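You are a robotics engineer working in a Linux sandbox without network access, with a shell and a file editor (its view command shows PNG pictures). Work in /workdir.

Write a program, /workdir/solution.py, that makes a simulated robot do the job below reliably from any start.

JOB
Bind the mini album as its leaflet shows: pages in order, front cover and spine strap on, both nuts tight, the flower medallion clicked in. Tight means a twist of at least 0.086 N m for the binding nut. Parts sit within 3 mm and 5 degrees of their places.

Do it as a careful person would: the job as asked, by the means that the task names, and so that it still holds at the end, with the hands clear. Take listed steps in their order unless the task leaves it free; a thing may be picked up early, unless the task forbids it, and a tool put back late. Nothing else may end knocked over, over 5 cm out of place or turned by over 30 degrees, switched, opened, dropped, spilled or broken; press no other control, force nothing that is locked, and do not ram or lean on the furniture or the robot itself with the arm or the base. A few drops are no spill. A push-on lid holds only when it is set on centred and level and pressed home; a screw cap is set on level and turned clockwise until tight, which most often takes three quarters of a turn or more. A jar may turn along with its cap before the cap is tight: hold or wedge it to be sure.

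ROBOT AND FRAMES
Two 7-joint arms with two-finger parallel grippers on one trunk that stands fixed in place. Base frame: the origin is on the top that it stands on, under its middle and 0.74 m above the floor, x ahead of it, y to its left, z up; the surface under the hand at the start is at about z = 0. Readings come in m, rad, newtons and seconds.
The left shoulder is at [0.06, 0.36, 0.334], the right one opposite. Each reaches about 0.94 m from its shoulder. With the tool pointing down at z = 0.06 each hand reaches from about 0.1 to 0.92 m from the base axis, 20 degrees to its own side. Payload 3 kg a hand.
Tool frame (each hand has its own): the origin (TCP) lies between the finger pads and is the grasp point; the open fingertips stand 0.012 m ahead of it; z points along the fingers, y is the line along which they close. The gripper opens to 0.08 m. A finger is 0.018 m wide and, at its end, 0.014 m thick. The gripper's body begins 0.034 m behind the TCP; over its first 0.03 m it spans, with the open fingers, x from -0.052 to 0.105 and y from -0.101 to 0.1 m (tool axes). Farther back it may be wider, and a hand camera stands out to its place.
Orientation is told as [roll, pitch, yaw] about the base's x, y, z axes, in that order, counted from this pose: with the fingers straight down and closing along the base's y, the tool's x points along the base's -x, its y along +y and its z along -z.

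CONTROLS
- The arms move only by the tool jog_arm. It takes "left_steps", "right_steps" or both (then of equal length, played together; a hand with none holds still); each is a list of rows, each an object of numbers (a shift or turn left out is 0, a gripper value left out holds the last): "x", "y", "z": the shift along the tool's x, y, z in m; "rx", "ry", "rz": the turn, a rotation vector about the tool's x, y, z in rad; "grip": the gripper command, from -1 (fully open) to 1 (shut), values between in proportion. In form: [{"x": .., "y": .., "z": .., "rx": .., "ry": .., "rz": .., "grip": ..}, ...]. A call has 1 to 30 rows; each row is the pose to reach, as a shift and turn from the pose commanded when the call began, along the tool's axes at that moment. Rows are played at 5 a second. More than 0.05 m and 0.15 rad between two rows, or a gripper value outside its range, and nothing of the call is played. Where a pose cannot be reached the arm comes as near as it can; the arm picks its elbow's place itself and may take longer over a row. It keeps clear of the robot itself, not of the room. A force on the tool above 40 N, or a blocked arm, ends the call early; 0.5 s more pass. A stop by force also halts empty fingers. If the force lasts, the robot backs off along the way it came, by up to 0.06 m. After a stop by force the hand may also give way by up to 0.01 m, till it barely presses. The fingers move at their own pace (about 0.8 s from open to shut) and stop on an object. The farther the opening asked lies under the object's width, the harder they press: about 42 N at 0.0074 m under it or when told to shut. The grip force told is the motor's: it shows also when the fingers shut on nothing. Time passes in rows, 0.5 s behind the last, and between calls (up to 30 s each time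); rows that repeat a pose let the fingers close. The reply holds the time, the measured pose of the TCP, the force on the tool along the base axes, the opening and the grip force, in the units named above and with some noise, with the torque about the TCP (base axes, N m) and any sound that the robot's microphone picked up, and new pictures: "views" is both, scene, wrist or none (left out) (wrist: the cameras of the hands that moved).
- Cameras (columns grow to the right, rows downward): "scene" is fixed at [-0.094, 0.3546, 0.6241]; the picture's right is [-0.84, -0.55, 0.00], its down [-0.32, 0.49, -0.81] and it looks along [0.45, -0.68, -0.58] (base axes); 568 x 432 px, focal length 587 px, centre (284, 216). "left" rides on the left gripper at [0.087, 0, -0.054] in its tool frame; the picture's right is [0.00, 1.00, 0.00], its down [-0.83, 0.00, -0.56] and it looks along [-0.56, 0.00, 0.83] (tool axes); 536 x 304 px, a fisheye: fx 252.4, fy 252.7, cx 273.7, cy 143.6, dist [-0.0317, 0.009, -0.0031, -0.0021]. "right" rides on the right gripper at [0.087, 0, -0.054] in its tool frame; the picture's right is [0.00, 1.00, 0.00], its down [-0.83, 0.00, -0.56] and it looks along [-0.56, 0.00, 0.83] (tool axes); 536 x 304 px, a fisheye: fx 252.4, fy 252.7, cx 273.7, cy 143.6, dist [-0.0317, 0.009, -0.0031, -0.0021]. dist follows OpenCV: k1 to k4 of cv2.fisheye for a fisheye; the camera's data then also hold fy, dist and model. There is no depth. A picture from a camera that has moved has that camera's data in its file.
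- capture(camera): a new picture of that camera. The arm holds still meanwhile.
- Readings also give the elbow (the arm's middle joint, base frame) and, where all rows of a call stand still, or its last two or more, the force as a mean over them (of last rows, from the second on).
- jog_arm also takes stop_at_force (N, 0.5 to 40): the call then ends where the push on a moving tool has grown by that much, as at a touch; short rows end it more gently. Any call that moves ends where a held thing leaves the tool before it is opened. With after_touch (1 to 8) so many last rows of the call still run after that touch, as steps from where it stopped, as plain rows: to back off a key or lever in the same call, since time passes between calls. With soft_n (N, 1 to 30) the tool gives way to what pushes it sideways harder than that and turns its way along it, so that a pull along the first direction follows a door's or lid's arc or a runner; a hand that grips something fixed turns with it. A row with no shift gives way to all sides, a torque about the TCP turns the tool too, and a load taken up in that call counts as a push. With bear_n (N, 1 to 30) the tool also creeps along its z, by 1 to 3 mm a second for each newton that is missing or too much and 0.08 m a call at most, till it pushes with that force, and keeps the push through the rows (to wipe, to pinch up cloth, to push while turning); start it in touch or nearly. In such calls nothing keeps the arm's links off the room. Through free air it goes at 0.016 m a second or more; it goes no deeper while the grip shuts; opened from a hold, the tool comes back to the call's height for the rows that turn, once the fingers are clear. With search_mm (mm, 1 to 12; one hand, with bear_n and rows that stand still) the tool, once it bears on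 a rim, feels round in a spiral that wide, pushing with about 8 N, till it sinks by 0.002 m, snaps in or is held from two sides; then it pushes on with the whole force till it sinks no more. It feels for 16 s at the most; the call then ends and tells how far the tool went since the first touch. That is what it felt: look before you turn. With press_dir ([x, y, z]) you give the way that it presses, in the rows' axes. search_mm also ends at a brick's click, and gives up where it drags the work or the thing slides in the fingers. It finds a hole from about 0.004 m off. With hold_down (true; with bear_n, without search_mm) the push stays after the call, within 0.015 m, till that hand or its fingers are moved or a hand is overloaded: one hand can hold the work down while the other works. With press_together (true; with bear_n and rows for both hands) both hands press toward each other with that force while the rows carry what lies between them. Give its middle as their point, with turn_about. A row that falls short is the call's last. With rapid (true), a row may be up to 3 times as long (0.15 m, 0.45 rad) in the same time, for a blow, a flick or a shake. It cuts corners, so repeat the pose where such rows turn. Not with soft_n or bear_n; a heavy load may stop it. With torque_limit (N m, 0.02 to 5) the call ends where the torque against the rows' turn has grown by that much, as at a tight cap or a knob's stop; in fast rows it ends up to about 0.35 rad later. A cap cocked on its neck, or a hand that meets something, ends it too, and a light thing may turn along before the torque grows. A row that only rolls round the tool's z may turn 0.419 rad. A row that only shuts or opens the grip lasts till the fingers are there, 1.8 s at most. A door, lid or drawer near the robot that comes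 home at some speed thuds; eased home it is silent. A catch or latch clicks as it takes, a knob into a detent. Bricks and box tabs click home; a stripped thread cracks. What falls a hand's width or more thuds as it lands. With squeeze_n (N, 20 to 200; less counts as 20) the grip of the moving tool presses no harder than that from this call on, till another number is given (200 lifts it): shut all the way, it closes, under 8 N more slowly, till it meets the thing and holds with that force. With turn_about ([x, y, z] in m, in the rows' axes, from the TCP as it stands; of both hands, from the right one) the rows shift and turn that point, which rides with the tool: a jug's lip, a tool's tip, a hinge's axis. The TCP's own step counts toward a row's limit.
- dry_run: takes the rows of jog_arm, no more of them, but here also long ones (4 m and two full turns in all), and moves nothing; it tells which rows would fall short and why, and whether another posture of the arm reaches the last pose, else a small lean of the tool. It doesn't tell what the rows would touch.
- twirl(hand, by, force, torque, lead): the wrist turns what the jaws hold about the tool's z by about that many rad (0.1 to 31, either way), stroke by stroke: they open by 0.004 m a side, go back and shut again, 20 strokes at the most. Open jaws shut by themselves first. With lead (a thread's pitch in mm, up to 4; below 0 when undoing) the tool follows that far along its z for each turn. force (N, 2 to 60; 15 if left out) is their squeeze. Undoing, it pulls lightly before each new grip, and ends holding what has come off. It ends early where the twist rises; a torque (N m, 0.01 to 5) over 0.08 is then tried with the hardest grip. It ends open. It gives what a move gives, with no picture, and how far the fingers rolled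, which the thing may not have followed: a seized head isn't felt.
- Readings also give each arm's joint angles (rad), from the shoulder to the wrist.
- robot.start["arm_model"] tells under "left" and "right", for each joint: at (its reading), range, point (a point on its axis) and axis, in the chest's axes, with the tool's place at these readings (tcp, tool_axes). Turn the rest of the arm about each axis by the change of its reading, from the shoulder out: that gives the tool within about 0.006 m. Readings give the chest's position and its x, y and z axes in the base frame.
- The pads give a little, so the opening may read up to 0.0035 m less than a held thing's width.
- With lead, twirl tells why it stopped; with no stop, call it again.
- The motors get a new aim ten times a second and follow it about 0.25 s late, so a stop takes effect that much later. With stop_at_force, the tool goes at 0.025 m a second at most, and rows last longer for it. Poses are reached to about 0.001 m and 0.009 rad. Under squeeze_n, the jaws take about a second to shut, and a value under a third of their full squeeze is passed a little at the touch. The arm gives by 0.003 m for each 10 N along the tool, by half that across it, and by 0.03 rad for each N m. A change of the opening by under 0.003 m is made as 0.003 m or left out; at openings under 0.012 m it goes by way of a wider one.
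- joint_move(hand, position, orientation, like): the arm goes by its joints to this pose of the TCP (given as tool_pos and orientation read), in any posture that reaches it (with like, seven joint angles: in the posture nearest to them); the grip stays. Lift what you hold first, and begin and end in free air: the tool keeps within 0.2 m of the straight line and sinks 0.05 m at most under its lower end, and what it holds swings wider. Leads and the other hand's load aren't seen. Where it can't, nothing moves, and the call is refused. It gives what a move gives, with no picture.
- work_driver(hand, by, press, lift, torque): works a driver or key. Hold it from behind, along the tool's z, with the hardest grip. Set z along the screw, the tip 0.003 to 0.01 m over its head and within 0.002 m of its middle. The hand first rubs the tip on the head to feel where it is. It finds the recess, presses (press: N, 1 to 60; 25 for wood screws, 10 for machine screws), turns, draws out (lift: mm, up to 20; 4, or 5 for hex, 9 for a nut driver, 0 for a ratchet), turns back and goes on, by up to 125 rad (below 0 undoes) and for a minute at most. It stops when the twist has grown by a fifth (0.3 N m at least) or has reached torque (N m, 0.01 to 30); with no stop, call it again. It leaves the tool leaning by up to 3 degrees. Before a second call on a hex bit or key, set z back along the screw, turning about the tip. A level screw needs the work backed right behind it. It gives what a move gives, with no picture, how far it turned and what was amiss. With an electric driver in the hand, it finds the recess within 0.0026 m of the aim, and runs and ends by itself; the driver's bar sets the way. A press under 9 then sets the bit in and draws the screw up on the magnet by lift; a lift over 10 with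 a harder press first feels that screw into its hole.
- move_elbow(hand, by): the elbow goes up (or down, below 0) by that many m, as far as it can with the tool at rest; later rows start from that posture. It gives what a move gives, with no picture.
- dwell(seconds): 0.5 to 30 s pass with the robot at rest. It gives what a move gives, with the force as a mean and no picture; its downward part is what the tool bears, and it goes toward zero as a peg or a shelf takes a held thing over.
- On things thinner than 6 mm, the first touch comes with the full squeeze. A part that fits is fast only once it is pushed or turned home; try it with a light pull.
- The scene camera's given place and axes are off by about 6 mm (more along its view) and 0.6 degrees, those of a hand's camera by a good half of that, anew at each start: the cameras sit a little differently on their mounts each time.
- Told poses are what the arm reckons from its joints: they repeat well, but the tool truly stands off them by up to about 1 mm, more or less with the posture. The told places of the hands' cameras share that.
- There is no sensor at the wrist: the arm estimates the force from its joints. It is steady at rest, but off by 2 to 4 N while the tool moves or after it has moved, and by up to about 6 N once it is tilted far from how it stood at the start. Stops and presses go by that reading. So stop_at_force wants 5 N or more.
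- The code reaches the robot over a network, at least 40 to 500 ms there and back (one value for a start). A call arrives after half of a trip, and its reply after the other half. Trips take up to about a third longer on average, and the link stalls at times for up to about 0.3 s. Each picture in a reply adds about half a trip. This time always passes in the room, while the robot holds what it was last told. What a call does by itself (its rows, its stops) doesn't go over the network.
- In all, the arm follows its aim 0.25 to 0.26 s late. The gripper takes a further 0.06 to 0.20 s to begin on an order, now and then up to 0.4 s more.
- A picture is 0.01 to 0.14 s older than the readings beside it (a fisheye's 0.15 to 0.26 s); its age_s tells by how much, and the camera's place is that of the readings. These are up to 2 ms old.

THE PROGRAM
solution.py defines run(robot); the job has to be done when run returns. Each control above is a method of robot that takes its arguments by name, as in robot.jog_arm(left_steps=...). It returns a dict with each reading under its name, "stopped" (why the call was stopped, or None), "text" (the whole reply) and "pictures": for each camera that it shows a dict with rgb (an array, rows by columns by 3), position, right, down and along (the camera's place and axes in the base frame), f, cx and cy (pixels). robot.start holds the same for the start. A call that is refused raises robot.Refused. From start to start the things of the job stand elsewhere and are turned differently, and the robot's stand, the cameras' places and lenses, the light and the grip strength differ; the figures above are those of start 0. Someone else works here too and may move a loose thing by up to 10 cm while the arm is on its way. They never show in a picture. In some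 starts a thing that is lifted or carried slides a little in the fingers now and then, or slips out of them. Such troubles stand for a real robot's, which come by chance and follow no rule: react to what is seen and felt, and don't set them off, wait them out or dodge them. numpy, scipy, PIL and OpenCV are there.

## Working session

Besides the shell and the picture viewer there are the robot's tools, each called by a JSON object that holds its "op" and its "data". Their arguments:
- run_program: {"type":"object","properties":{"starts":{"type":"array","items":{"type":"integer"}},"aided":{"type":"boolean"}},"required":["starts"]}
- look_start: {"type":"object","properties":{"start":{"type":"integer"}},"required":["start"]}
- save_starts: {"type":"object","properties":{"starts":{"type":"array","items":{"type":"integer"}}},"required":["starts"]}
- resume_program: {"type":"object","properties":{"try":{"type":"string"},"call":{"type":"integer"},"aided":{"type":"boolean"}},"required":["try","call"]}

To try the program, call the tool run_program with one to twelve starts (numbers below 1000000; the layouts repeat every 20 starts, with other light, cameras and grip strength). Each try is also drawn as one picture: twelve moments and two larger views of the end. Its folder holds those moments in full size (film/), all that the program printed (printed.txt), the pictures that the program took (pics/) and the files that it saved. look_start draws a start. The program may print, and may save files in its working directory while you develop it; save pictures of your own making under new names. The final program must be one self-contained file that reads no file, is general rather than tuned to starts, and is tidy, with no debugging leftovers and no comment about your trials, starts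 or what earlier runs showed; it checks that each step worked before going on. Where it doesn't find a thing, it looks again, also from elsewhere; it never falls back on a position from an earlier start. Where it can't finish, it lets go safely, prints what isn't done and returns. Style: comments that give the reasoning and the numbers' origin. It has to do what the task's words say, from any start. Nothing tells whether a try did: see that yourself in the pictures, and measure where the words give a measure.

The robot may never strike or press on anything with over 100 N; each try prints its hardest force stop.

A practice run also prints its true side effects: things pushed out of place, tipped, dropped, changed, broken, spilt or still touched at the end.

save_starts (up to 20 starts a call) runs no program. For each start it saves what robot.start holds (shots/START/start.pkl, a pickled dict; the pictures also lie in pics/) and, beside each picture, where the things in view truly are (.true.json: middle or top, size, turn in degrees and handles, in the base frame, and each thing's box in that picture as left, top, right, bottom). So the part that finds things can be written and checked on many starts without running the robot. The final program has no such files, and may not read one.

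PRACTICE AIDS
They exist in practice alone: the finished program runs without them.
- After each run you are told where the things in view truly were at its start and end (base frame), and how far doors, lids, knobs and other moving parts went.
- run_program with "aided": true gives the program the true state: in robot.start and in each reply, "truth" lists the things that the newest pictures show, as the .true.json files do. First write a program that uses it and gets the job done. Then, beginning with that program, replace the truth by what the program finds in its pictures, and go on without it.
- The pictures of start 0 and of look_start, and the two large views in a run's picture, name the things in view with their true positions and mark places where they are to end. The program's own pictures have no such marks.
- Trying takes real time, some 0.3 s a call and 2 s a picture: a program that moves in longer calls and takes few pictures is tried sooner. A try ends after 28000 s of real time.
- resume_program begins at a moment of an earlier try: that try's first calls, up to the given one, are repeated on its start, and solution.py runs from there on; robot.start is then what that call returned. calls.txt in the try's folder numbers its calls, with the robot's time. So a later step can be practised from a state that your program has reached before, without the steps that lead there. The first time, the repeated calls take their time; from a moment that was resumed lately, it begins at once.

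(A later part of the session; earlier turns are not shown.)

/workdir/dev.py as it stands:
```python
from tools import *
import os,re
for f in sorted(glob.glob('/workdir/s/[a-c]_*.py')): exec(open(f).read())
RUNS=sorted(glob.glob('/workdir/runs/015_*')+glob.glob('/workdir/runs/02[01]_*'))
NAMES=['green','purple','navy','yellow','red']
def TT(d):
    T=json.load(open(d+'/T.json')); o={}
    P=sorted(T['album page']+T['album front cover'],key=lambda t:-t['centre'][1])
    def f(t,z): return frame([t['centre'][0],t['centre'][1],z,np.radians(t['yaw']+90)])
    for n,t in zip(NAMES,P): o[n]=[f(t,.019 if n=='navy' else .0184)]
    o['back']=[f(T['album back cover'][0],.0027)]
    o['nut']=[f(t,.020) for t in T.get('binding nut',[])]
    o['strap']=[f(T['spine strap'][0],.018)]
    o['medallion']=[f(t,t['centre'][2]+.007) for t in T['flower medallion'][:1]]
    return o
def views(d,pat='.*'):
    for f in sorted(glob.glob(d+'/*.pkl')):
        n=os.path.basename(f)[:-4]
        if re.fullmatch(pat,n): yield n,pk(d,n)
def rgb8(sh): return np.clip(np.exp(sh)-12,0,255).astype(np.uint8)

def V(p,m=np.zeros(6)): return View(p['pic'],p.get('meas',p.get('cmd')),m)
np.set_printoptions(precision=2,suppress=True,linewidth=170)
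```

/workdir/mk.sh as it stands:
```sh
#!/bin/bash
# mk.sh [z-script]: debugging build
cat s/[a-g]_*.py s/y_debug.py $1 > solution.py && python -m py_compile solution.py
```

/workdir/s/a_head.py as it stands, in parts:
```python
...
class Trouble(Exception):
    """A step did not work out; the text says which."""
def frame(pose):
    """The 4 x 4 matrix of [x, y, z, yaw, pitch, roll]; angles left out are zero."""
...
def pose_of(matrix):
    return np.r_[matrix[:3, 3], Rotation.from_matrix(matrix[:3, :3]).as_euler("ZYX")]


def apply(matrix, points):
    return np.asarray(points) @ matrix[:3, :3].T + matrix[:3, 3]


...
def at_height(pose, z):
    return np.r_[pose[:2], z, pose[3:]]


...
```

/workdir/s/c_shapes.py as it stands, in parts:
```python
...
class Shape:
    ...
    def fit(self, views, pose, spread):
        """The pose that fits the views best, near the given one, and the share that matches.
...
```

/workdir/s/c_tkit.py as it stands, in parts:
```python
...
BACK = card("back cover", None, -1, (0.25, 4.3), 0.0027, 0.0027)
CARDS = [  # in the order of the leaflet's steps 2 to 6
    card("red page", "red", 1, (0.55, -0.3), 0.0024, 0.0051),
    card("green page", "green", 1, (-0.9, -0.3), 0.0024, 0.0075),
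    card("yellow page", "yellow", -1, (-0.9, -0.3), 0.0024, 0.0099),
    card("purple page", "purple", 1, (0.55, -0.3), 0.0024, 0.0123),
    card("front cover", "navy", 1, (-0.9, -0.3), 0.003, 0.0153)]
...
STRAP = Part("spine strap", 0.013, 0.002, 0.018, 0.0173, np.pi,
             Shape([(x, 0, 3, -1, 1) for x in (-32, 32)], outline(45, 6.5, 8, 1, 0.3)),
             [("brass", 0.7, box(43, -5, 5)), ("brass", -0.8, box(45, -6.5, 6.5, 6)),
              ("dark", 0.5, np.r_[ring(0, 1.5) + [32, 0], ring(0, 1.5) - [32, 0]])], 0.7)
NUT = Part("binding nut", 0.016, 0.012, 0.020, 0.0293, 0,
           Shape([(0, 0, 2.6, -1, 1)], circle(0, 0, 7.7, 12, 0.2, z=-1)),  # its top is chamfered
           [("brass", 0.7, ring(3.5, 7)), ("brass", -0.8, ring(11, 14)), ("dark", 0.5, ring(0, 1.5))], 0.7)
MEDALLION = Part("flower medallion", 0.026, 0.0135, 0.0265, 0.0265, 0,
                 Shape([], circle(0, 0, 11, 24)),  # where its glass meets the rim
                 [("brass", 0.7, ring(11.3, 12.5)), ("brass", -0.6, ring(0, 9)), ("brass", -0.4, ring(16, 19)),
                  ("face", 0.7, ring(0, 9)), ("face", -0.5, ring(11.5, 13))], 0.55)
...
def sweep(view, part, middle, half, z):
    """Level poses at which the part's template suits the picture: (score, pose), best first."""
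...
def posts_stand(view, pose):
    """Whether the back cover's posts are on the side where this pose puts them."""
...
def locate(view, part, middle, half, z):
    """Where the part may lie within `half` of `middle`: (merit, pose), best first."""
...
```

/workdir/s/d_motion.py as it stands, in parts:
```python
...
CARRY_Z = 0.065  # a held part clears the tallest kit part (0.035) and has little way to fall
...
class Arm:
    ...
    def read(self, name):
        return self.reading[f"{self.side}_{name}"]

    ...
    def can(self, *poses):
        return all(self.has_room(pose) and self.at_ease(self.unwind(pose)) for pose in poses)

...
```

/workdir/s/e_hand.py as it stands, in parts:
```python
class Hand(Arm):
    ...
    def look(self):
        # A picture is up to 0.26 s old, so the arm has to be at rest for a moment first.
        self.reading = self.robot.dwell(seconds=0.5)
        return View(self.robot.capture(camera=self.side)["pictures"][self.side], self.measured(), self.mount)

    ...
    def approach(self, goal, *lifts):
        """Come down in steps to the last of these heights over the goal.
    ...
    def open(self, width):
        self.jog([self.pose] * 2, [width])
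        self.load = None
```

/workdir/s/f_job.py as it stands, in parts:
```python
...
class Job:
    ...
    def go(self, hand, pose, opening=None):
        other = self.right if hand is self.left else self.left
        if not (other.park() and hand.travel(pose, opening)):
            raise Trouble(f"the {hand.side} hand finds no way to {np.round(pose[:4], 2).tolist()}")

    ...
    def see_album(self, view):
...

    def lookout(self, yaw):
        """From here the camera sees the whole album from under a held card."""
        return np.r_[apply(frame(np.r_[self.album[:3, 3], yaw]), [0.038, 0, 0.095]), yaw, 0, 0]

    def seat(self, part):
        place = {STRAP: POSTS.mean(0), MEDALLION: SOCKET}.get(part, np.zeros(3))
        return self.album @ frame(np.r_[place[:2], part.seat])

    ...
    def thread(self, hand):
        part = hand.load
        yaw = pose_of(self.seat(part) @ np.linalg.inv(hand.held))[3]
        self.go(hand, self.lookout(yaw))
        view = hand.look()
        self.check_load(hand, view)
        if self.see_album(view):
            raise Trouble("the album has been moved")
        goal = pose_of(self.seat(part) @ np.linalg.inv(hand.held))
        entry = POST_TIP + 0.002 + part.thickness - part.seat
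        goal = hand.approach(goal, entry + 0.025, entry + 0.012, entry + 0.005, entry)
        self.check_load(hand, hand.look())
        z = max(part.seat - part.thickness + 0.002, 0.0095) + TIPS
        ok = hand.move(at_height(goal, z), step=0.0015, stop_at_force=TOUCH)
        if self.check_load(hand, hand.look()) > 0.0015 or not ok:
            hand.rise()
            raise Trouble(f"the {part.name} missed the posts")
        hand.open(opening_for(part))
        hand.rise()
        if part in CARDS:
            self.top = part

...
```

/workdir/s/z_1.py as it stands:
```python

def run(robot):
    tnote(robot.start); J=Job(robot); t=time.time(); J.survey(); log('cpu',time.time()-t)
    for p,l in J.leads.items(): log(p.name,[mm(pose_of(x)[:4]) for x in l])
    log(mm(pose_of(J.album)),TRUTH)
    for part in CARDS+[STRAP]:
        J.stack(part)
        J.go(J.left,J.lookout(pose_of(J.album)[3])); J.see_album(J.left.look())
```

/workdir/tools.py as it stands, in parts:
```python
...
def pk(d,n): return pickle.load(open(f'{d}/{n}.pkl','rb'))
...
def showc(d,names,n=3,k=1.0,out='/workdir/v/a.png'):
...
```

```bash
cd /workdir && cat >> dev.py <<'E'
def PV(d,n):
    p=pk(d,n); return V(p,p['mount'])
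def run_dir(n,s=''): return sorted(glob.glob('/workdir/runs/%03d_*%s'%(n,s)))[0]
E
python - <<'E'
from dev import *
d=run_dir(25); v=PV(d,'v014')
showc(d,['v013','v014'],2,1.5)
for s,P in sweep(v,BACK,(.259,-.169),(.16,.16),.0027):
    p,q=BACK.shape.fit([v],P,[0.005, 0.005, 0.004, 0.1, 0.02, 0.02]); print(s,pose_of(P)*1000,pose_of(p)*1000,q,posts_stand(v,p))
E
```

```text
0.7722422 [ 259.  -169.     2.7    0.     0.     0. ] [ 259.04 -168.7     2.95   26.61   -0.22   -3.32] 0.725 True
0.6513864 [ 285.  -169.     2.7    0.     0.     0. ] [ 283.96 -168.04    2.85   27.35   14.35   -1.76] 0.55 True
0.6229154 [  259.    -173.       2.7  -3083.19     0.       0.  ] [  259.64  -172.58     2.97 -3114.94     0.08     3.35] 0.525 False
0.5684782 [  273.    -165.       2.7  -3083.19     0.       0.  ] [  271.93  -166.04     2.87 -3115.48   -14.44     4.97] 0.625 False
```

View /workdir/v/a.png

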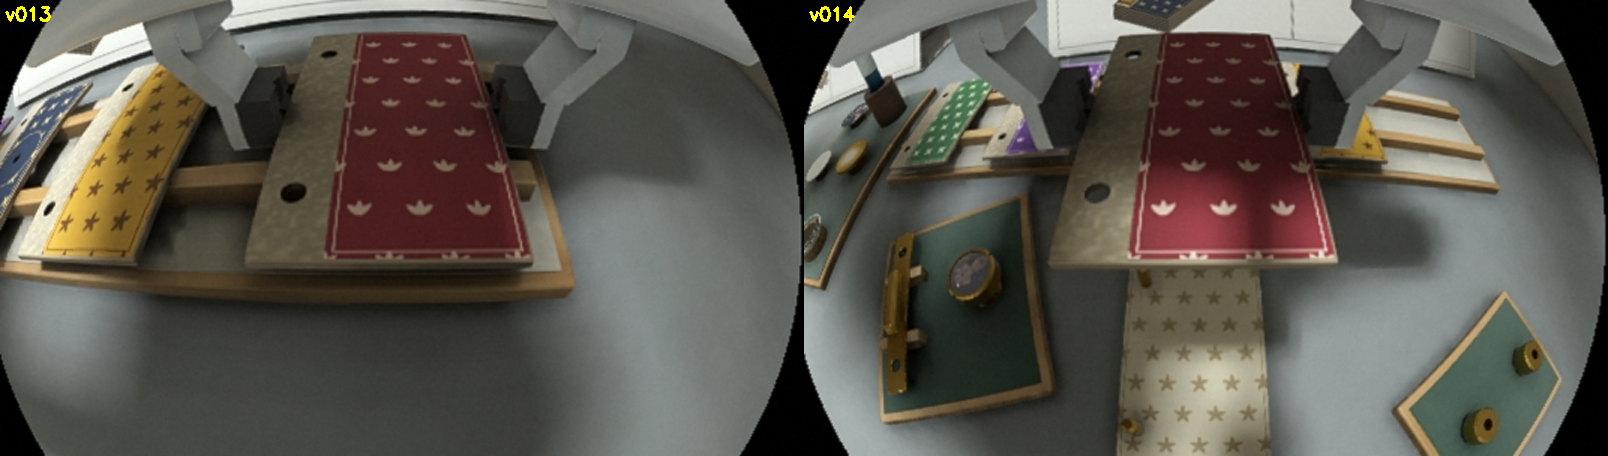

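```bash
cd /workdir && python - <<'E'
s=open('s/f_job.py').read()
a=s.index("    def lookout(self, yaw):"); b=s.index("    def seat(self, part):")
s=s[:a]+'''    def look_at_album(self, hand, yaw):
        """A close picture of the whole album, from beside it if a held card would hide it."""
        over = frame(np.r_[self.album[:3, 3], yaw])
        for side in (0.09, -0.09) if hand.load in CARDS else (0, 0.05, -0.05):
            for ahead in (0.02, 0):
                pose = np.r_[apply(over, [ahead, side, CARRY_Z]), yaw, 0, 0]
                if hand.can(pose):
                    self.go(hand, pose)
                    return hand.look()
        raise Trouble("the album cannot be looked at")

'''+s[b:]
s=s.replace('''        self.go(hand, self.lookout(yaw))
        view = hand.look()
''','''        view = self.look_at_album(hand, yaw)
''')
s=s.replace('''        goal = hand.approach(goal, entry + 0.025''','''        self.go(hand, at_height(goal, CARRY_Z))
        goal = hand.approach(goal, entry + 0.02''').replace("entry + 0.02, entry + 0.012, entry + 0.005, entry)","entry + 0.012, entry + 0.005, entry)")
open('s/f_job.py','w').write(s)
s=open('s/z_1.py').read()
s=s.replace("J.go(J.left,J.lookout(pose_of(J.album)[3])); J.see_album(J.left.look())","J.see_album(J.look_at_album(J.left,pose_of(J.album)[3]))")
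open('s/z_1.py','w').write(s)
E
./mk.sh s/z_1.py; cat > t13.py <<'E'
from dev import *
import cProfile,pstats
d=run_dir(25); v=PV(d,'v005')
def f():
    for p in [BACK]+CARDS+[STRAP,NUT,MEDALLION]: locate(v,p,(.3,-.1),(.24,.3),p.rest)
cProfile.run('f()','/tmp/p'); pstats.Stats('/tmp/p').sort_stats('cumtime').print_stats(14)
E
python t13.py | tail -22 | cut -c1-150
```

```text
         786038 function calls in 6.667 seconds

   Ordered by: cumulative time
   List reduced from 222 to 14 due to restriction <14>

   ncalls  tottime  percall  cumtime  percall filename:lineno(function)
        1    0.000    0.000    6.667    6.667 {built-in method builtins.exec}
        1    0.000    0.000    6.667    6.667 <string>:1(<module>)
        1    0.000    0.000    6.667    6.667 /workdir/t13.py:4(f)
        9    0.006    0.001    6.667    0.741 <string>:139(locate)
        9    0.069    0.008    5.581    0.620 <string>:108(sweep)
      654    0.029    0.000    4.534    0.007 {built-in method builtins.sum}
     1665    0.002    0.000    4.505    0.003 <string>:119(<genexpr>)
     1110    4.503    0.004    4.503    0.004 {filter2D}
       33    0.001    0.000    1.079    0.033 <string>:111(fit)
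      132    0.009    0.000    0.663    0.005 <string>:83(matches)
      128    0.056    0.000    0.496    0.004 <string>:43(find_spots)
        9    0.057    0.006    0.474    0.053 <string>:81(cues)
      669    0.061    0.000    0.462    0.001 <string>:42(sample)
       99    0.025    0.000    0.409    0.004 <string>:2(solve)
```

{"op": "run_program", "data": {"starts": [30], "aided": true}}

```text
start 30: the program crashed; ended at 223 s after 147 calls; force stops 0; side effects: album page yellow is still touched; picture: runs/026_start30/film.png
truly, at the start (base frame, m): album back cover middle [0.259, -0.169, 0.012], turned -88.0 degrees; album page middle [0.409, -0.333, 0.017], turned -90.0 degrees; album page middle [0.409, 0.019, 0.017], turned -90.0 degrees; album page middle [0.409, -0.245, 0.017], turned -90.0 degrees; album page middle [0.409, -0.069, 0.017], turned -90.0 degrees; album front cover middle [0.409, -0.157, 0.018], turned -90.0 degrees; spine strap middle [0.263, -0.023, 0.021], turned -69.0 degrees; binding nut middle [0.214, -0.291, 0.014], turned 121.0 degrees; binding nut middle [0.24, -0.334, 0.014], turned 121.0 degrees; flower medallion middle [0.281, -0.07, 0.02], turned -69.0 degrees; brush glue middle [0.445, 0.12, 0.068], turned -90.0 degrees; navy card back middle [0.452, 0.19, 0.019], turned -90.0 degrees; album leaflet middle [0.609, -0.24, 0.133], turned -87.0 degrees; charm leaflet middle [0.634, 0.36, 0.133], turned -90.0 degrees; inked core middle [0.38, 0.12, 0.02], turned -90.0 degrees; nut board middle [0.227, -0.313, 0.004], turned -59.0 degrees
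truly, at the end (base frame, m): album back cover middle [0.259, -0.169, 0.012], turned -89.0 degrees; album page middle [0.26, -0.169, 0.004], turned -89.0 degrees; album page middle [0.26, -0.169, 0.007], turned -89.0 degrees; album page middle [0.259, -0.17, 0.056], turned -89.0 degrees; album page middle [0.409, -0.069, 0.017], turned -90.0 degrees; album front cover middle [0.409, -0.157, 0.018], turned -90.0 degrees; spine strap middle [0.263, -0.023, 0.021], turned -69.0 degrees; binding nut middle [0.214, -0.291, 0.014], turned 121.0 degrees; binding nut middle [0.24, -0.334, 0.014], turned 121.0 degrees; flower medallion middle [0.281, -0.07, 0.02], turned -69.0 degrees; trim board middle [0.272, -0.048, 0.008], turned -69.0 degrees; nut board middle [0.227, -0.313, 0.004], turned -59.0 degrees; page board middle [0.409, -0.157, 0.008], turned -90.0 degrees; glass cabochon middle [0.3, 0.12, 0.018], turned -90.0 degrees; inked core middle [0.38, 0.12, 0.02], turned -90.0 degrees; brush glue middle [0.445, 0.12, 0.068], turned -90.0 degrees
Traceback (most recent call last):
  File "solution.py", line 870, in run
    J.stack(part)
    ~~~~~~~^^^^^^
  File "solution.py", line 826, in stack
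    self.thread(hand)
    ~~~~~~~~~~~^^^^^^
  File "solution.py", line 813, in thread
    raise Trouble(f"the {part.name} missed the posts")
<run_path>.Trouble: the yellow page missed the posts
```

```bash
cd /workdir; tail -n +24 runs/026*/log.txt | cut -c1-200
```

```text
  v012 t124 left [404.2, -333.9, 66.3, -3.0, 2.0, 0.0] q3 0.59 open 0.0719 F [0.5, -0.6, -1.9]
  v013 t131 left [404.6, -332.8, 24.7, -5.0, 2.0, 2.0] q3 0.56 open 0.057 F [0.6, 0.5, 0.0]
check_load red page [4.1, 0.4, -6.5, -3.2, -3.1, -3.7] 0.7
  v014 t138 left [276.4, -79.4, 65.1, 28.0, 2.0, -2.0] q3 0.68 open 0.057 F [2.1, -1.8, -1.7]
check_load red page [4.1, 0.3, -6.6, -3.9, -2.5, -2.4] 0.1
see_album [259.1, -169.0, 25.2] False [('album back c', [0.259, -0.169, 0.012], 2.0, 0)]
  v015 t145 left [254.7, -169.2, 34.8, 37.0, 4.0, 2.0] q3 0.60 open 0.057 F [0.9, -0.6, 0.5]
check_load red page [3.9, 0.4, -6.4, -3.9, -1.3, -0.9] 0.3
  v016 t148 left [255.4, -169.0, 21.4, 28.0, 4.0, 2.0] q3 0.57 open 0.057 F [1.3, 1.4, 0.3]
check_load red page [4.0, 0.3, -6.4, -3.2, -2.1, -1.8] 0.1
  v017 t156 left [279.2, -169.0, 65.0, 28.0, 4.0, 2.0] q3 0.65 open 0.0722 F [1.4, -1.2, 0.0]
see_album [259.6, -168.5, 24.9] False [('album back c', [0.259, -0.169, 0.012], 2.0, 0)]
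  v018 t160 left [405.5, 18.2, 64.9, -2.0, 0.0, -4.0] q3 0.66 open 0.0722 F [0.6, -1.2, -0.7]
  v019 t168 left [405.5, 19.1, 24.3, -2.0, 0.0, -2.0] q3 0.53 open 0.0573 F [-0.2, -1.8, 0.2]
check_load green page [3.9, 0.5, -6.0, -3.0, -1.8, -0.4] 0.7
  v020 t174 left [276.8, -77.7, 64.5, 25.0, -2.0, 0.0] q3 0.67 open 0.0573 F [1.3, -1.7, -1.0]
check_load green page [4.1, 0.4, -6.2, -4.1, -2.9, 1.9] 0.3
see_album [259.5, -168.6, 23.9] False [('album back c', [0.259, -0.169, 0.012], 2.0, 0)]
  v021 t181 left [255.2, -169.3, 34.4, 28.0, 7.0, 2.0] q3 0.61 open 0.0573 F [0.5, -2.4, 0.0]
check_load green page [4.0, 0.3, -6.2, -3.7, -2.7, 3.6] 0.2
  v022 t185 left [255.7, -169.0, 21.5, 28.0, -4.0, -2.0] q3 0.57 open 0.0573 F [1.3, -1.3, 1.2]
check_load green page [4.0, 0.4, -6.1, -3.2, -2.7, 3.7] 0.1
  v023 t192 left [279.2, -168.6, 65.3, 28.0, -4.0, -2.0] q3 0.64 open 0.0725 F [0.2, 0.3, 0.1]
see_album [259.5, -168.8, 23.8] False [('album back c', [0.259, -0.169, 0.012], 2.0, 0)]
  v024 t195 left [404.5, -245.8, 65.0, 2.0, -5.0, -4.0] q3 0.60 open 0.0725 F [0.1, -0.7, 1.7]
  v025 t203 left [404.7, -245.1, 25.0, 2.0, 7.0, 1.0] q3 0.56 open 0.057 F [1.0, -1.0, 0.6]
check_load yellow page [4.5, 0.4, -6.6, -6.0, -9.0, -0.7] 0.3
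  v026 t209 left [276.6, -78.7, 65.5, 26.0, -2.0, -4.0] q3 0.68 open 0.057 F [1.0, -0.1, 0.8]
check_load yellow page [4.2, 0.6, -8.2, 1.0, -46.1, -0.1] 2.8
see_album [259.3, -168.6, 23.1] False [('album back c', [0.259, -0.169, 0.012], 2.0, 0)]
  v027 t216 left [255.6, -169.2, 36.4, 26.0, 47.0, 2.0] q3 0.64 open 0.057 F [0.1, -1.0, 0.6]
check_load yellow page [4.9, 0.5, -8.5, -0.3, -51.4, 0.3] 0.8
  JOG False stopped in row 11 (left hand): the force on the tool changed by as much as was asked; the commanded pose now lies on the row's line, as far along as the tool got [255.8, -168.7, 21.5, 17.3
  v028 t220 left [255.6, -170.0, 24.5, 17.0, 42.0, 5.0] q3 0.61 open 0.057 F [0.7, -1.3, 2.0]
check_load yellow page [3.9, 0.5, -8.3, -0.5, -152.4, 16.0] 4.0
```

```bash
cd /workdir && python - <<'E'
from dev import *
d=run_dir(26)
showc(d,['v025','v026','v027','v028','v021','v022'],2,1.5)
for n in ('v025','v026','v027','v028'):
    print([(t['centre'],t['tilt']) for t in pk(d,n)['truth'] if t['name'] in('album page','album back cover')])
E
cat runs/026*/calls.txt | tail -32
```

```text
[([0.259, -0.169, 0.012], 0), ([0.259, -0.169, 0.004], 0), ([0.259, -0.169, 0.007], 0), ([0.409, -0.245, 0.017], 0), ([0.409, -0.069, 0.017], 0)]
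[([0.259, -0.169, 0.012], 0), ([0.259, -0.169, 0.004], 0), ([0.259, -0.169, 0.007], 0), ([0.281, -0.078, 0.054], 2), ([0.409, -0.069, 0.017], 0)]
[([0.259, -0.169, 0.012], 0), ([0.259, -0.169, 0.004], 0), ([0.259, -0.169, 0.007], 0), ([0.259, -0.169, 0.025], 5), ([0.409, -0.069, 0.017], 0)]
[([0.259, -0.169, 0.012], 0), ([0.26, -0.169, 0.004], 0), ([0.26, -0.169, 0.006], 0), ([0.259, -0.17, 0.015], 6), ([0.409, -0.069, 0.017], 0)]
116 189.0 s dry_run
117 190.7 s jog_arm
118 191.8 s dwell
119 191.9 s capture
120 192.4 s dry_run
121 194.2 s jog_arm
122 195.3 s dwell
123 195.3 s capture
124 197.3 s jog_arm
125 198.6 s jog_arm
126 199.6 s jog_arm
127 201.8 s jog_arm
128 202.9 s dwell
129 202.9 s capture
130 204.4 s jog_arm
131 205.5 s jog_arm
132 205.6 s dry_run
133 208.2 s jog_arm
134 209.2 s dwell
135 209.3 s capture
136 209.9 s dry_run
137 211.6 s jog_arm
138 213.0 s jog_arm
139 214.1 s jog_arm
140 215.1 s jog_arm
141 216.1 s dwell
142 216.2 s capture
143 219.1 s jog_arm
144 220.2 s dwell
145 220.2 s capture
146 221.7 s jog_arm
147 222.8 s jog_arm
```

View /workdir/v/a.png

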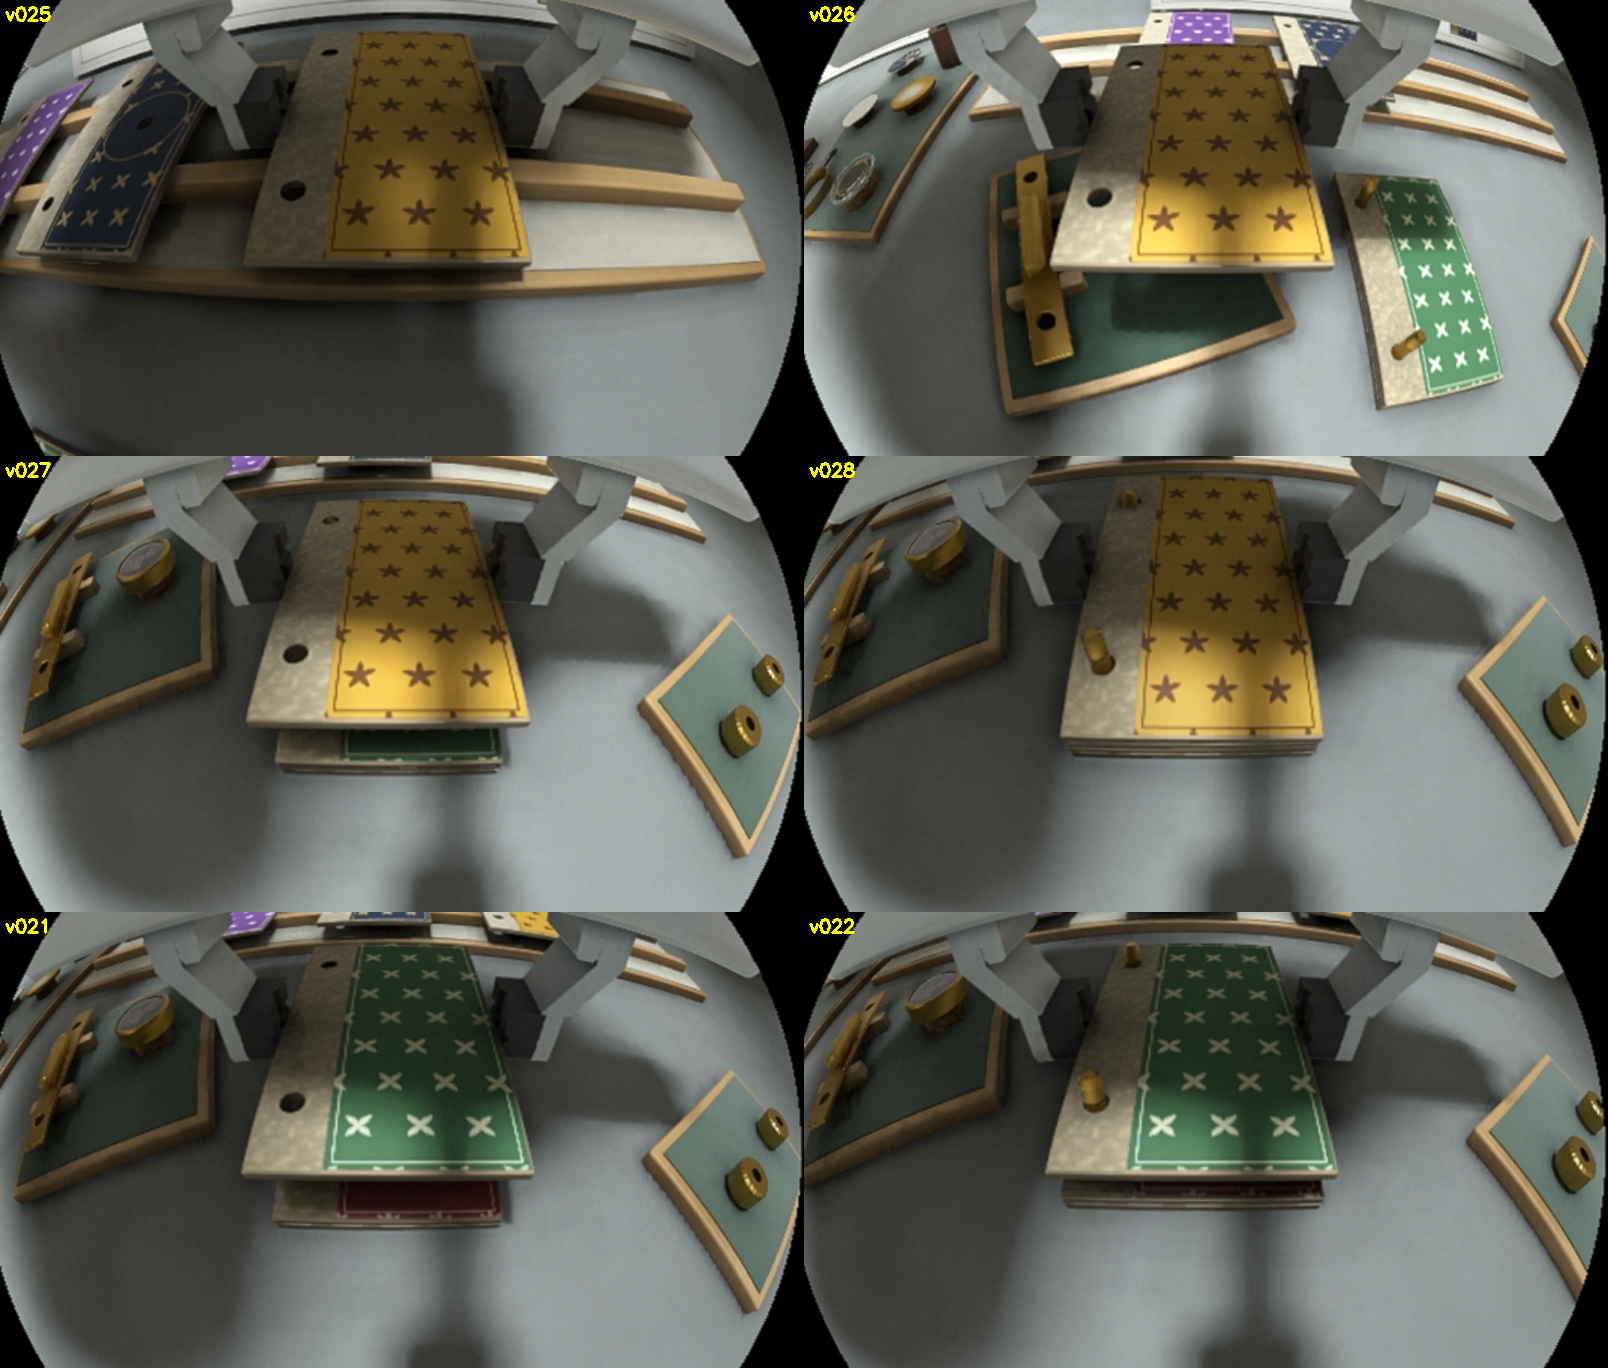

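```bash
cd /workdir && ls && wc -l s/*.py && cat s/a_head.py s/b_view.py s/c_shapes.py
```

```text
__pycache__
dev.py
lay.py
mk.sh
mount.pkl
pics
runs
s
shots
solution.py
src
start0
t1.py
t10.py
t11.py
t12.py
t13.py
t2.py
t3.py
t4.py
t5.py
t6.py
t7.py
t8.py
t9.py
tools.py
v
   49 s/a_head.py
   49 s/b_view.py
  130 s/c_shapes.py
  148 s/c_tkit.py
  188 s/d_motion.py
   62 s/e_hand.py
  203 s/f_job.py
   34 s/y_debug.py
    8 s/z_1.py
  871 total
"""Bind the mini album: pages in the leaflet's order, front cover, strap, two nuts, medallion.

Lengths are metres, angles radians, all in the base frame unless said otherwise. A hand's pose is
[x, y, z, yaw, pitch, roll]; at yaw 0 the hand camera rides behind the fingers and looks along +x.
A positive pitch lifts the camera side. A part's pose is a 4 x 4 matrix.
"""
from dataclasses import dataclass

import cv2
import numpy as np
from scipy.optimize import least_squares
from scipy.spatial.transform import Rotation

MM = 0.001


class Trouble(Exception):
    """A step did not work out; the text says which."""


def frame(pose):
    """The 4 x 4 matrix of [x, y, z, yaw, pitch, roll]; angles left out are zero."""
    pose = np.r_[pose, np.zeros(6 - len(pose))]
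    matrix = np.eye(4)
    matrix[:3, :3] = Rotation.from_euler("ZYX", pose[3:]).as_matrix()
    matrix[:3, 3] = pose[:3]
    return matrix


def pose_of(matrix):
    return np.r_[matrix[:3, 3], Rotation.from_matrix(matrix[:3, :3]).as_euler("ZYX")]


def apply(matrix, points):
    return np.asarray(points) @ matrix[:3, :3].T + matrix[:3, 3]


def wrap(angle):
    return (angle + np.pi) % (2 * np.pi) - np.pi


def at_height(pose, z):
    return np.r_[pose[:2], z, pose[3:]]


def gap(a, b):
    """Distance of two places as seen from above."""
    return float(np.hypot(a[0] - b[0], a[1] - b[1]))


# ------------------------------------------------------------------------------------ pictures

CAMERA = np.array([-0.087, 0, 0.054])  # its place on the hand, from the robot's data sheet


class View:
    """A picture of a hand camera (fisheye), with the geometry to measure in it."""

    def __init__(self, picture, hand_pose, mount):
        # The camera's place follows from the hand's reading, so that seeing and moving share
        # their errors.
        self.hand = frame(hand_pose)
        self.told = Rotation.from_matrix(np.array([picture["right"], picture["down"], picture["along"]]).T)
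        self.focal = np.array([picture["f"], picture["fy"]])
        self.centre = np.array([picture["cx"], picture["cy"]])
        self.distortion = np.r_[picture["dist"][::-1], 1]
        self.remount(mount)
        # On a logarithmic scale a shadow only adds a constant; the 12 keeps the grain of dark
        # pixels small. The grey top fills most of any picture and gives the colour cast.
        shades = np.log(picture["rgb"].astype(np.float32) + 12)
        tints = (shades - shades.mean(2, keepdims=True))[(picture["rgb"].min(2) > 40)
                                                         & (picture["rgb"].max(2) < 240)][::7]
        cast = np.zeros(3, np.float32)
        for radius in (0.25, 0.15, 0.1, 0.06, 0.06):
            near = np.linalg.norm(tints - cast, axis=1) < radius
            cast = np.median(tints[near], axis=0) if near.any() else cast
        self.shades = shades - cast

    def remount(self, mount):
        """Correct the camera's nominal pose by a shift on the hand and a turn about its own axes."""
        self.place = apply(self.hand, CAMERA + mount[:3])
        self.axes = (self.told * Rotation.from_rotvec(mount[3:])).as_matrix()

    def project(self, points):
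        local = (points - self.place) @ self.axes
        sideways = np.hypot(local[..., 0], local[..., 1]) + 1e-12
        angle = np.arctan2(sideways, local[..., 2])
        scale = angle * np.polyval(self.distortion, np.minimum(angle, 1.3) ** 2) / sideways
        return local[..., :2] * scale[..., None] * self.focal + self.centre

    def sample(self, points):
        """Log colours at a two-dimensional array of points, and which of them are in view."""
        pixels = self.project(points).astype(np.float32)
        height, width = self.shades.shape[:2]
        seen = (pixels > 1).all(-1) & (pixels[..., 0] < width - 2) & (pixels[..., 1] < height - 2)
        seen &= np.linalg.norm((pixels - self.centre) / self.focal, axis=-1) < 0.98  # image circle
        return cv2.remap(self.shades, pixels, None, cv2.INTER_CUBIC, borderMode=cv2.BORDER_REPLICATE), seen


def solve(residuals, spread):
    """Robust least squares. Residuals come in standard deviations; `spread` is how far each
    unknown is expected to be from zero."""
    spread = np.asarray(spread, float)
    x = np.zeros(len(spread))
    for turn in range(8):
        miss = residuals(x)
        slopes = np.array([residuals(x + d) - miss for d in np.eye(len(x)) * 1e-6]).T / 1e-6
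        tolerance = max(2.0, np.median(np.abs(miss)) * 0.7 ** turn * 3)
        weights = 1 / (1 + (miss / tolerance) ** 2)
        normal = slopes.T @ (weights[:, None] * slopes) + np.diag(spread ** -2)
        x -= np.linalg.solve(normal, slopes.T @ (weights * miss) + x / spread ** 2)
    return x


def line(start, end, count, normal, weight=1.0):
    """Edge features (x, y, z, normal x, normal y, weight) along a straight edge, in mm."""
    return [(*(np.add(start, np.subtract(end, start) * t)), 0, *normal, weight)
            for t in (np.arange(count) + 0.5) / count]


def circle(x, y, radius, count, weight=1.0, z=0):
    angles = np.arange(count) * 2 * np.pi / count
    return [(x + radius * c, y + radius * s, z, c, s, weight) for c, s in zip(np.cos(angles), np.sin(angles))]


def outline(x, y, along, across, weight):
    return (line((-x, y), (x, y), along, (0, 1), weight) + line((-x, -y), (x, -y), along, (0, -1), weight)
            + line((x, -y), (x, y), across, (1, 0), weight) + line((-x, -y), (-x, y), across, (-1, 0), weight))


class Shape:
    """What a part shows on its top face: spots (motifs, holes) and edges, in mm from its middle.

    A spot is (x, y, radius, +1 if lighter than its ground or -1 if darker, weight).
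    """

    def __init__(self, spots, edges):
        self.spots = np.array(spots, float).reshape(-1, 5) * [MM, MM, MM, 1, 1]
        self.edges = np.array(edges, float).reshape(-1, 6) * [MM, MM, MM, 1, 1, 1]

    def find_spots(self, view, pose):
        """Where the spots' centres appear, in the part's frame, and which were found."""
        steps = np.linspace(-1.8, 1.8, 25)
        patch = np.dstack([*np.meshgrid(steps, steps), np.zeros((25, 25))]).reshape(-1, 3)
        reach = np.linalg.norm(patch, axis=1)
        centres = np.c_[self.spots[:, :2], np.zeros(len(self.spots))]
        for _ in range(2):
            points = centres[:, None] + patch * self.spots[:, 2, None, None]
            shades, seen = view.sample(apply(pose, points))
            grey = np.exp(shades).mean(2)
            ring = (reach > 1.35) & (reach < 1.8)
            # The ground is a slope, as the hand's own soft shadow often crosses the part.
            terms = np.c_[patch[:, :2], np.ones(len(patch))]
            ground = np.linalg.lstsq(terms[ring], np.log(grey[:, ring]).T, rcond=None)[0].T @ terms.T
            signal = (grey / np.exp(ground) - 1) * self.spots[:, 3, None]
            peak = np.percentile(signal[:, reach < 1.2], 92, axis=1)
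            mass = np.clip(signal - 0.3 * peak[:, None], 0, None) * (reach < 1.4)
            centres = (mass[..., None] * points).sum(1) / (mass.sum(1)[:, None] + 1e-12)
        found = seen.all(1) & (peak > 0.02) & (peak > 1.5 * np.median(np.abs(signal[:, ring]), axis=1))
        return centres, found

    def find_edges(self, view, pose, reach):
        """Where the edges appear, within `reach` along their normals, and which were found."""
        normals = np.c_[self.edges[:, 3:5], np.zeros(len(self.edges))]
        tangents = np.cross([0, 0, 1], normals)
        steps = np.linspace(-1, 1, 41) * (reach + MM)
        points = self.edges[:, None, :3] + normals[:, None] * steps[:, None]
        strips = [view.sample(apply(pose, points + tangents[:, None] * t * MM)) for t in (-0.7, 0, 0.7)]
        colours = np.mean([np.exp(shades) for shades, _ in strips], axis=0)
        slope = np.linalg.norm(np.gradient(colours, axis=1), axis=2) / colours.mean((1, 2))[:, None]
        slope = cv2.GaussianBlur(slope, (0, 1), 0.25 * MM / (steps[1] - steps[0]))
        crest = (slope > np.roll(slope, 1, 1)) & (slope >= np.roll(slope, -1, 1))
        crest[:, [0, -1]] = False
        merit = slope * crest * np.exp(-(steps / reach) ** 2)
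        rows, best = np.arange(len(slope)), merit.argmax(1).clip(1, 39)
        before, top, after = (slope[rows, best + k] for k in (-1, 0, 1))
        shift = steps[best] + (steps[1] - steps[0]) * (after - before) / (4 * top - 2 * before - 2 * after + 1e-12)
        found = strips[1][1].all(1) & crest[rows, best] & (top / (steps[1] - steps[0]) * MM > 0.06)
        return self.edges[:, :3] + normals * shift[:, None], found

    def matches(self, view, pose, reach=1.5 * MM):
        """Each feature found as: model point, its pixel, and the weighted pixel direction in
        which it counts. Also the share of all features that lie where the pose puts them."""
        points, pixels, ways, good = [], [], [], []
        if len(self.spots):
            seen_at, found = self.find_spots(view, pose)
            model = np.c_[self.spots[:, :2], np.zeros(len(found))]
            for way in np.eye(2):
                points.append(model[found])
                pixels.append(view.project(apply(pose, seen_at[found])))
                ways.append(way * self.spots[found, 4:])
            good.append(found & (self.slack(view, pose, model, seen_at) < 1))
        seen_at, found = self.find_edges(view, pose, reach)
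        model, along = self.edges[:, :3], np.c_[-self.edges[:, 4], self.edges[:, 3], 0 * found] * MM
        tangent = view.project(apply(pose, model + along)) - view.project(apply(pose, model))
        across = tangent[:, ::-1] * [1, -1] / np.linalg.norm(tangent, axis=1)[:, None]
        points.append(model[found])
        pixels.append(view.project(apply(pose, seen_at[found])))
        ways.append((across * self.edges[:, 5:])[found])
        good.append(found & (self.slack(view, pose, model, seen_at) < 1))
        return np.vstack(points), np.vstack(pixels), np.vstack(ways), np.concatenate(good).mean()

    @staticmethod
    def slack(view, pose, model, seen_at):
        """Misfit in units of what counts as a match: 0.6 mm or 0.8 pixels, whichever is more."""
        pixels = np.linalg.norm(view.project(apply(pose, model)) - view.project(apply(pose, seen_at)), axis=1)
        return np.minimum(pixels / 0.8, np.linalg.norm(model - seen_at, axis=1) / (0.6 * MM))

    def fit(self, views, pose, spread):
        """The pose that fits the views best, near the given one, and the share that matches.

        `spread` tells how far off the given pose may be: in the part's x, y, z, yaw, pitch, roll.
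        """
        change = np.zeros(6)
        for reach in (3 * MM, 1.5 * MM, MM):
            found = [self.matches(view, pose @ frame(change), reach) for view in views]
            if sum(len(f[0]) for f in found) < 6:
                return pose, 0.0
            change = solve(lambda x: misfit(views, found, pose @ frame(x)), spread)
        pose = pose @ frame(change)
        return pose, min(self.matches(view, pose, MM)[3] for view in views)


def misfit(views, found, pose):
    """Residuals of matched features; a good one is placed to about 0.25 pixels."""
    return np.concatenate([((view.project(apply(pose, points)) - pixels) * ways).sum(1) / 0.25
                           for view, (points, pixels, ways, _) in zip(views, found)])
```

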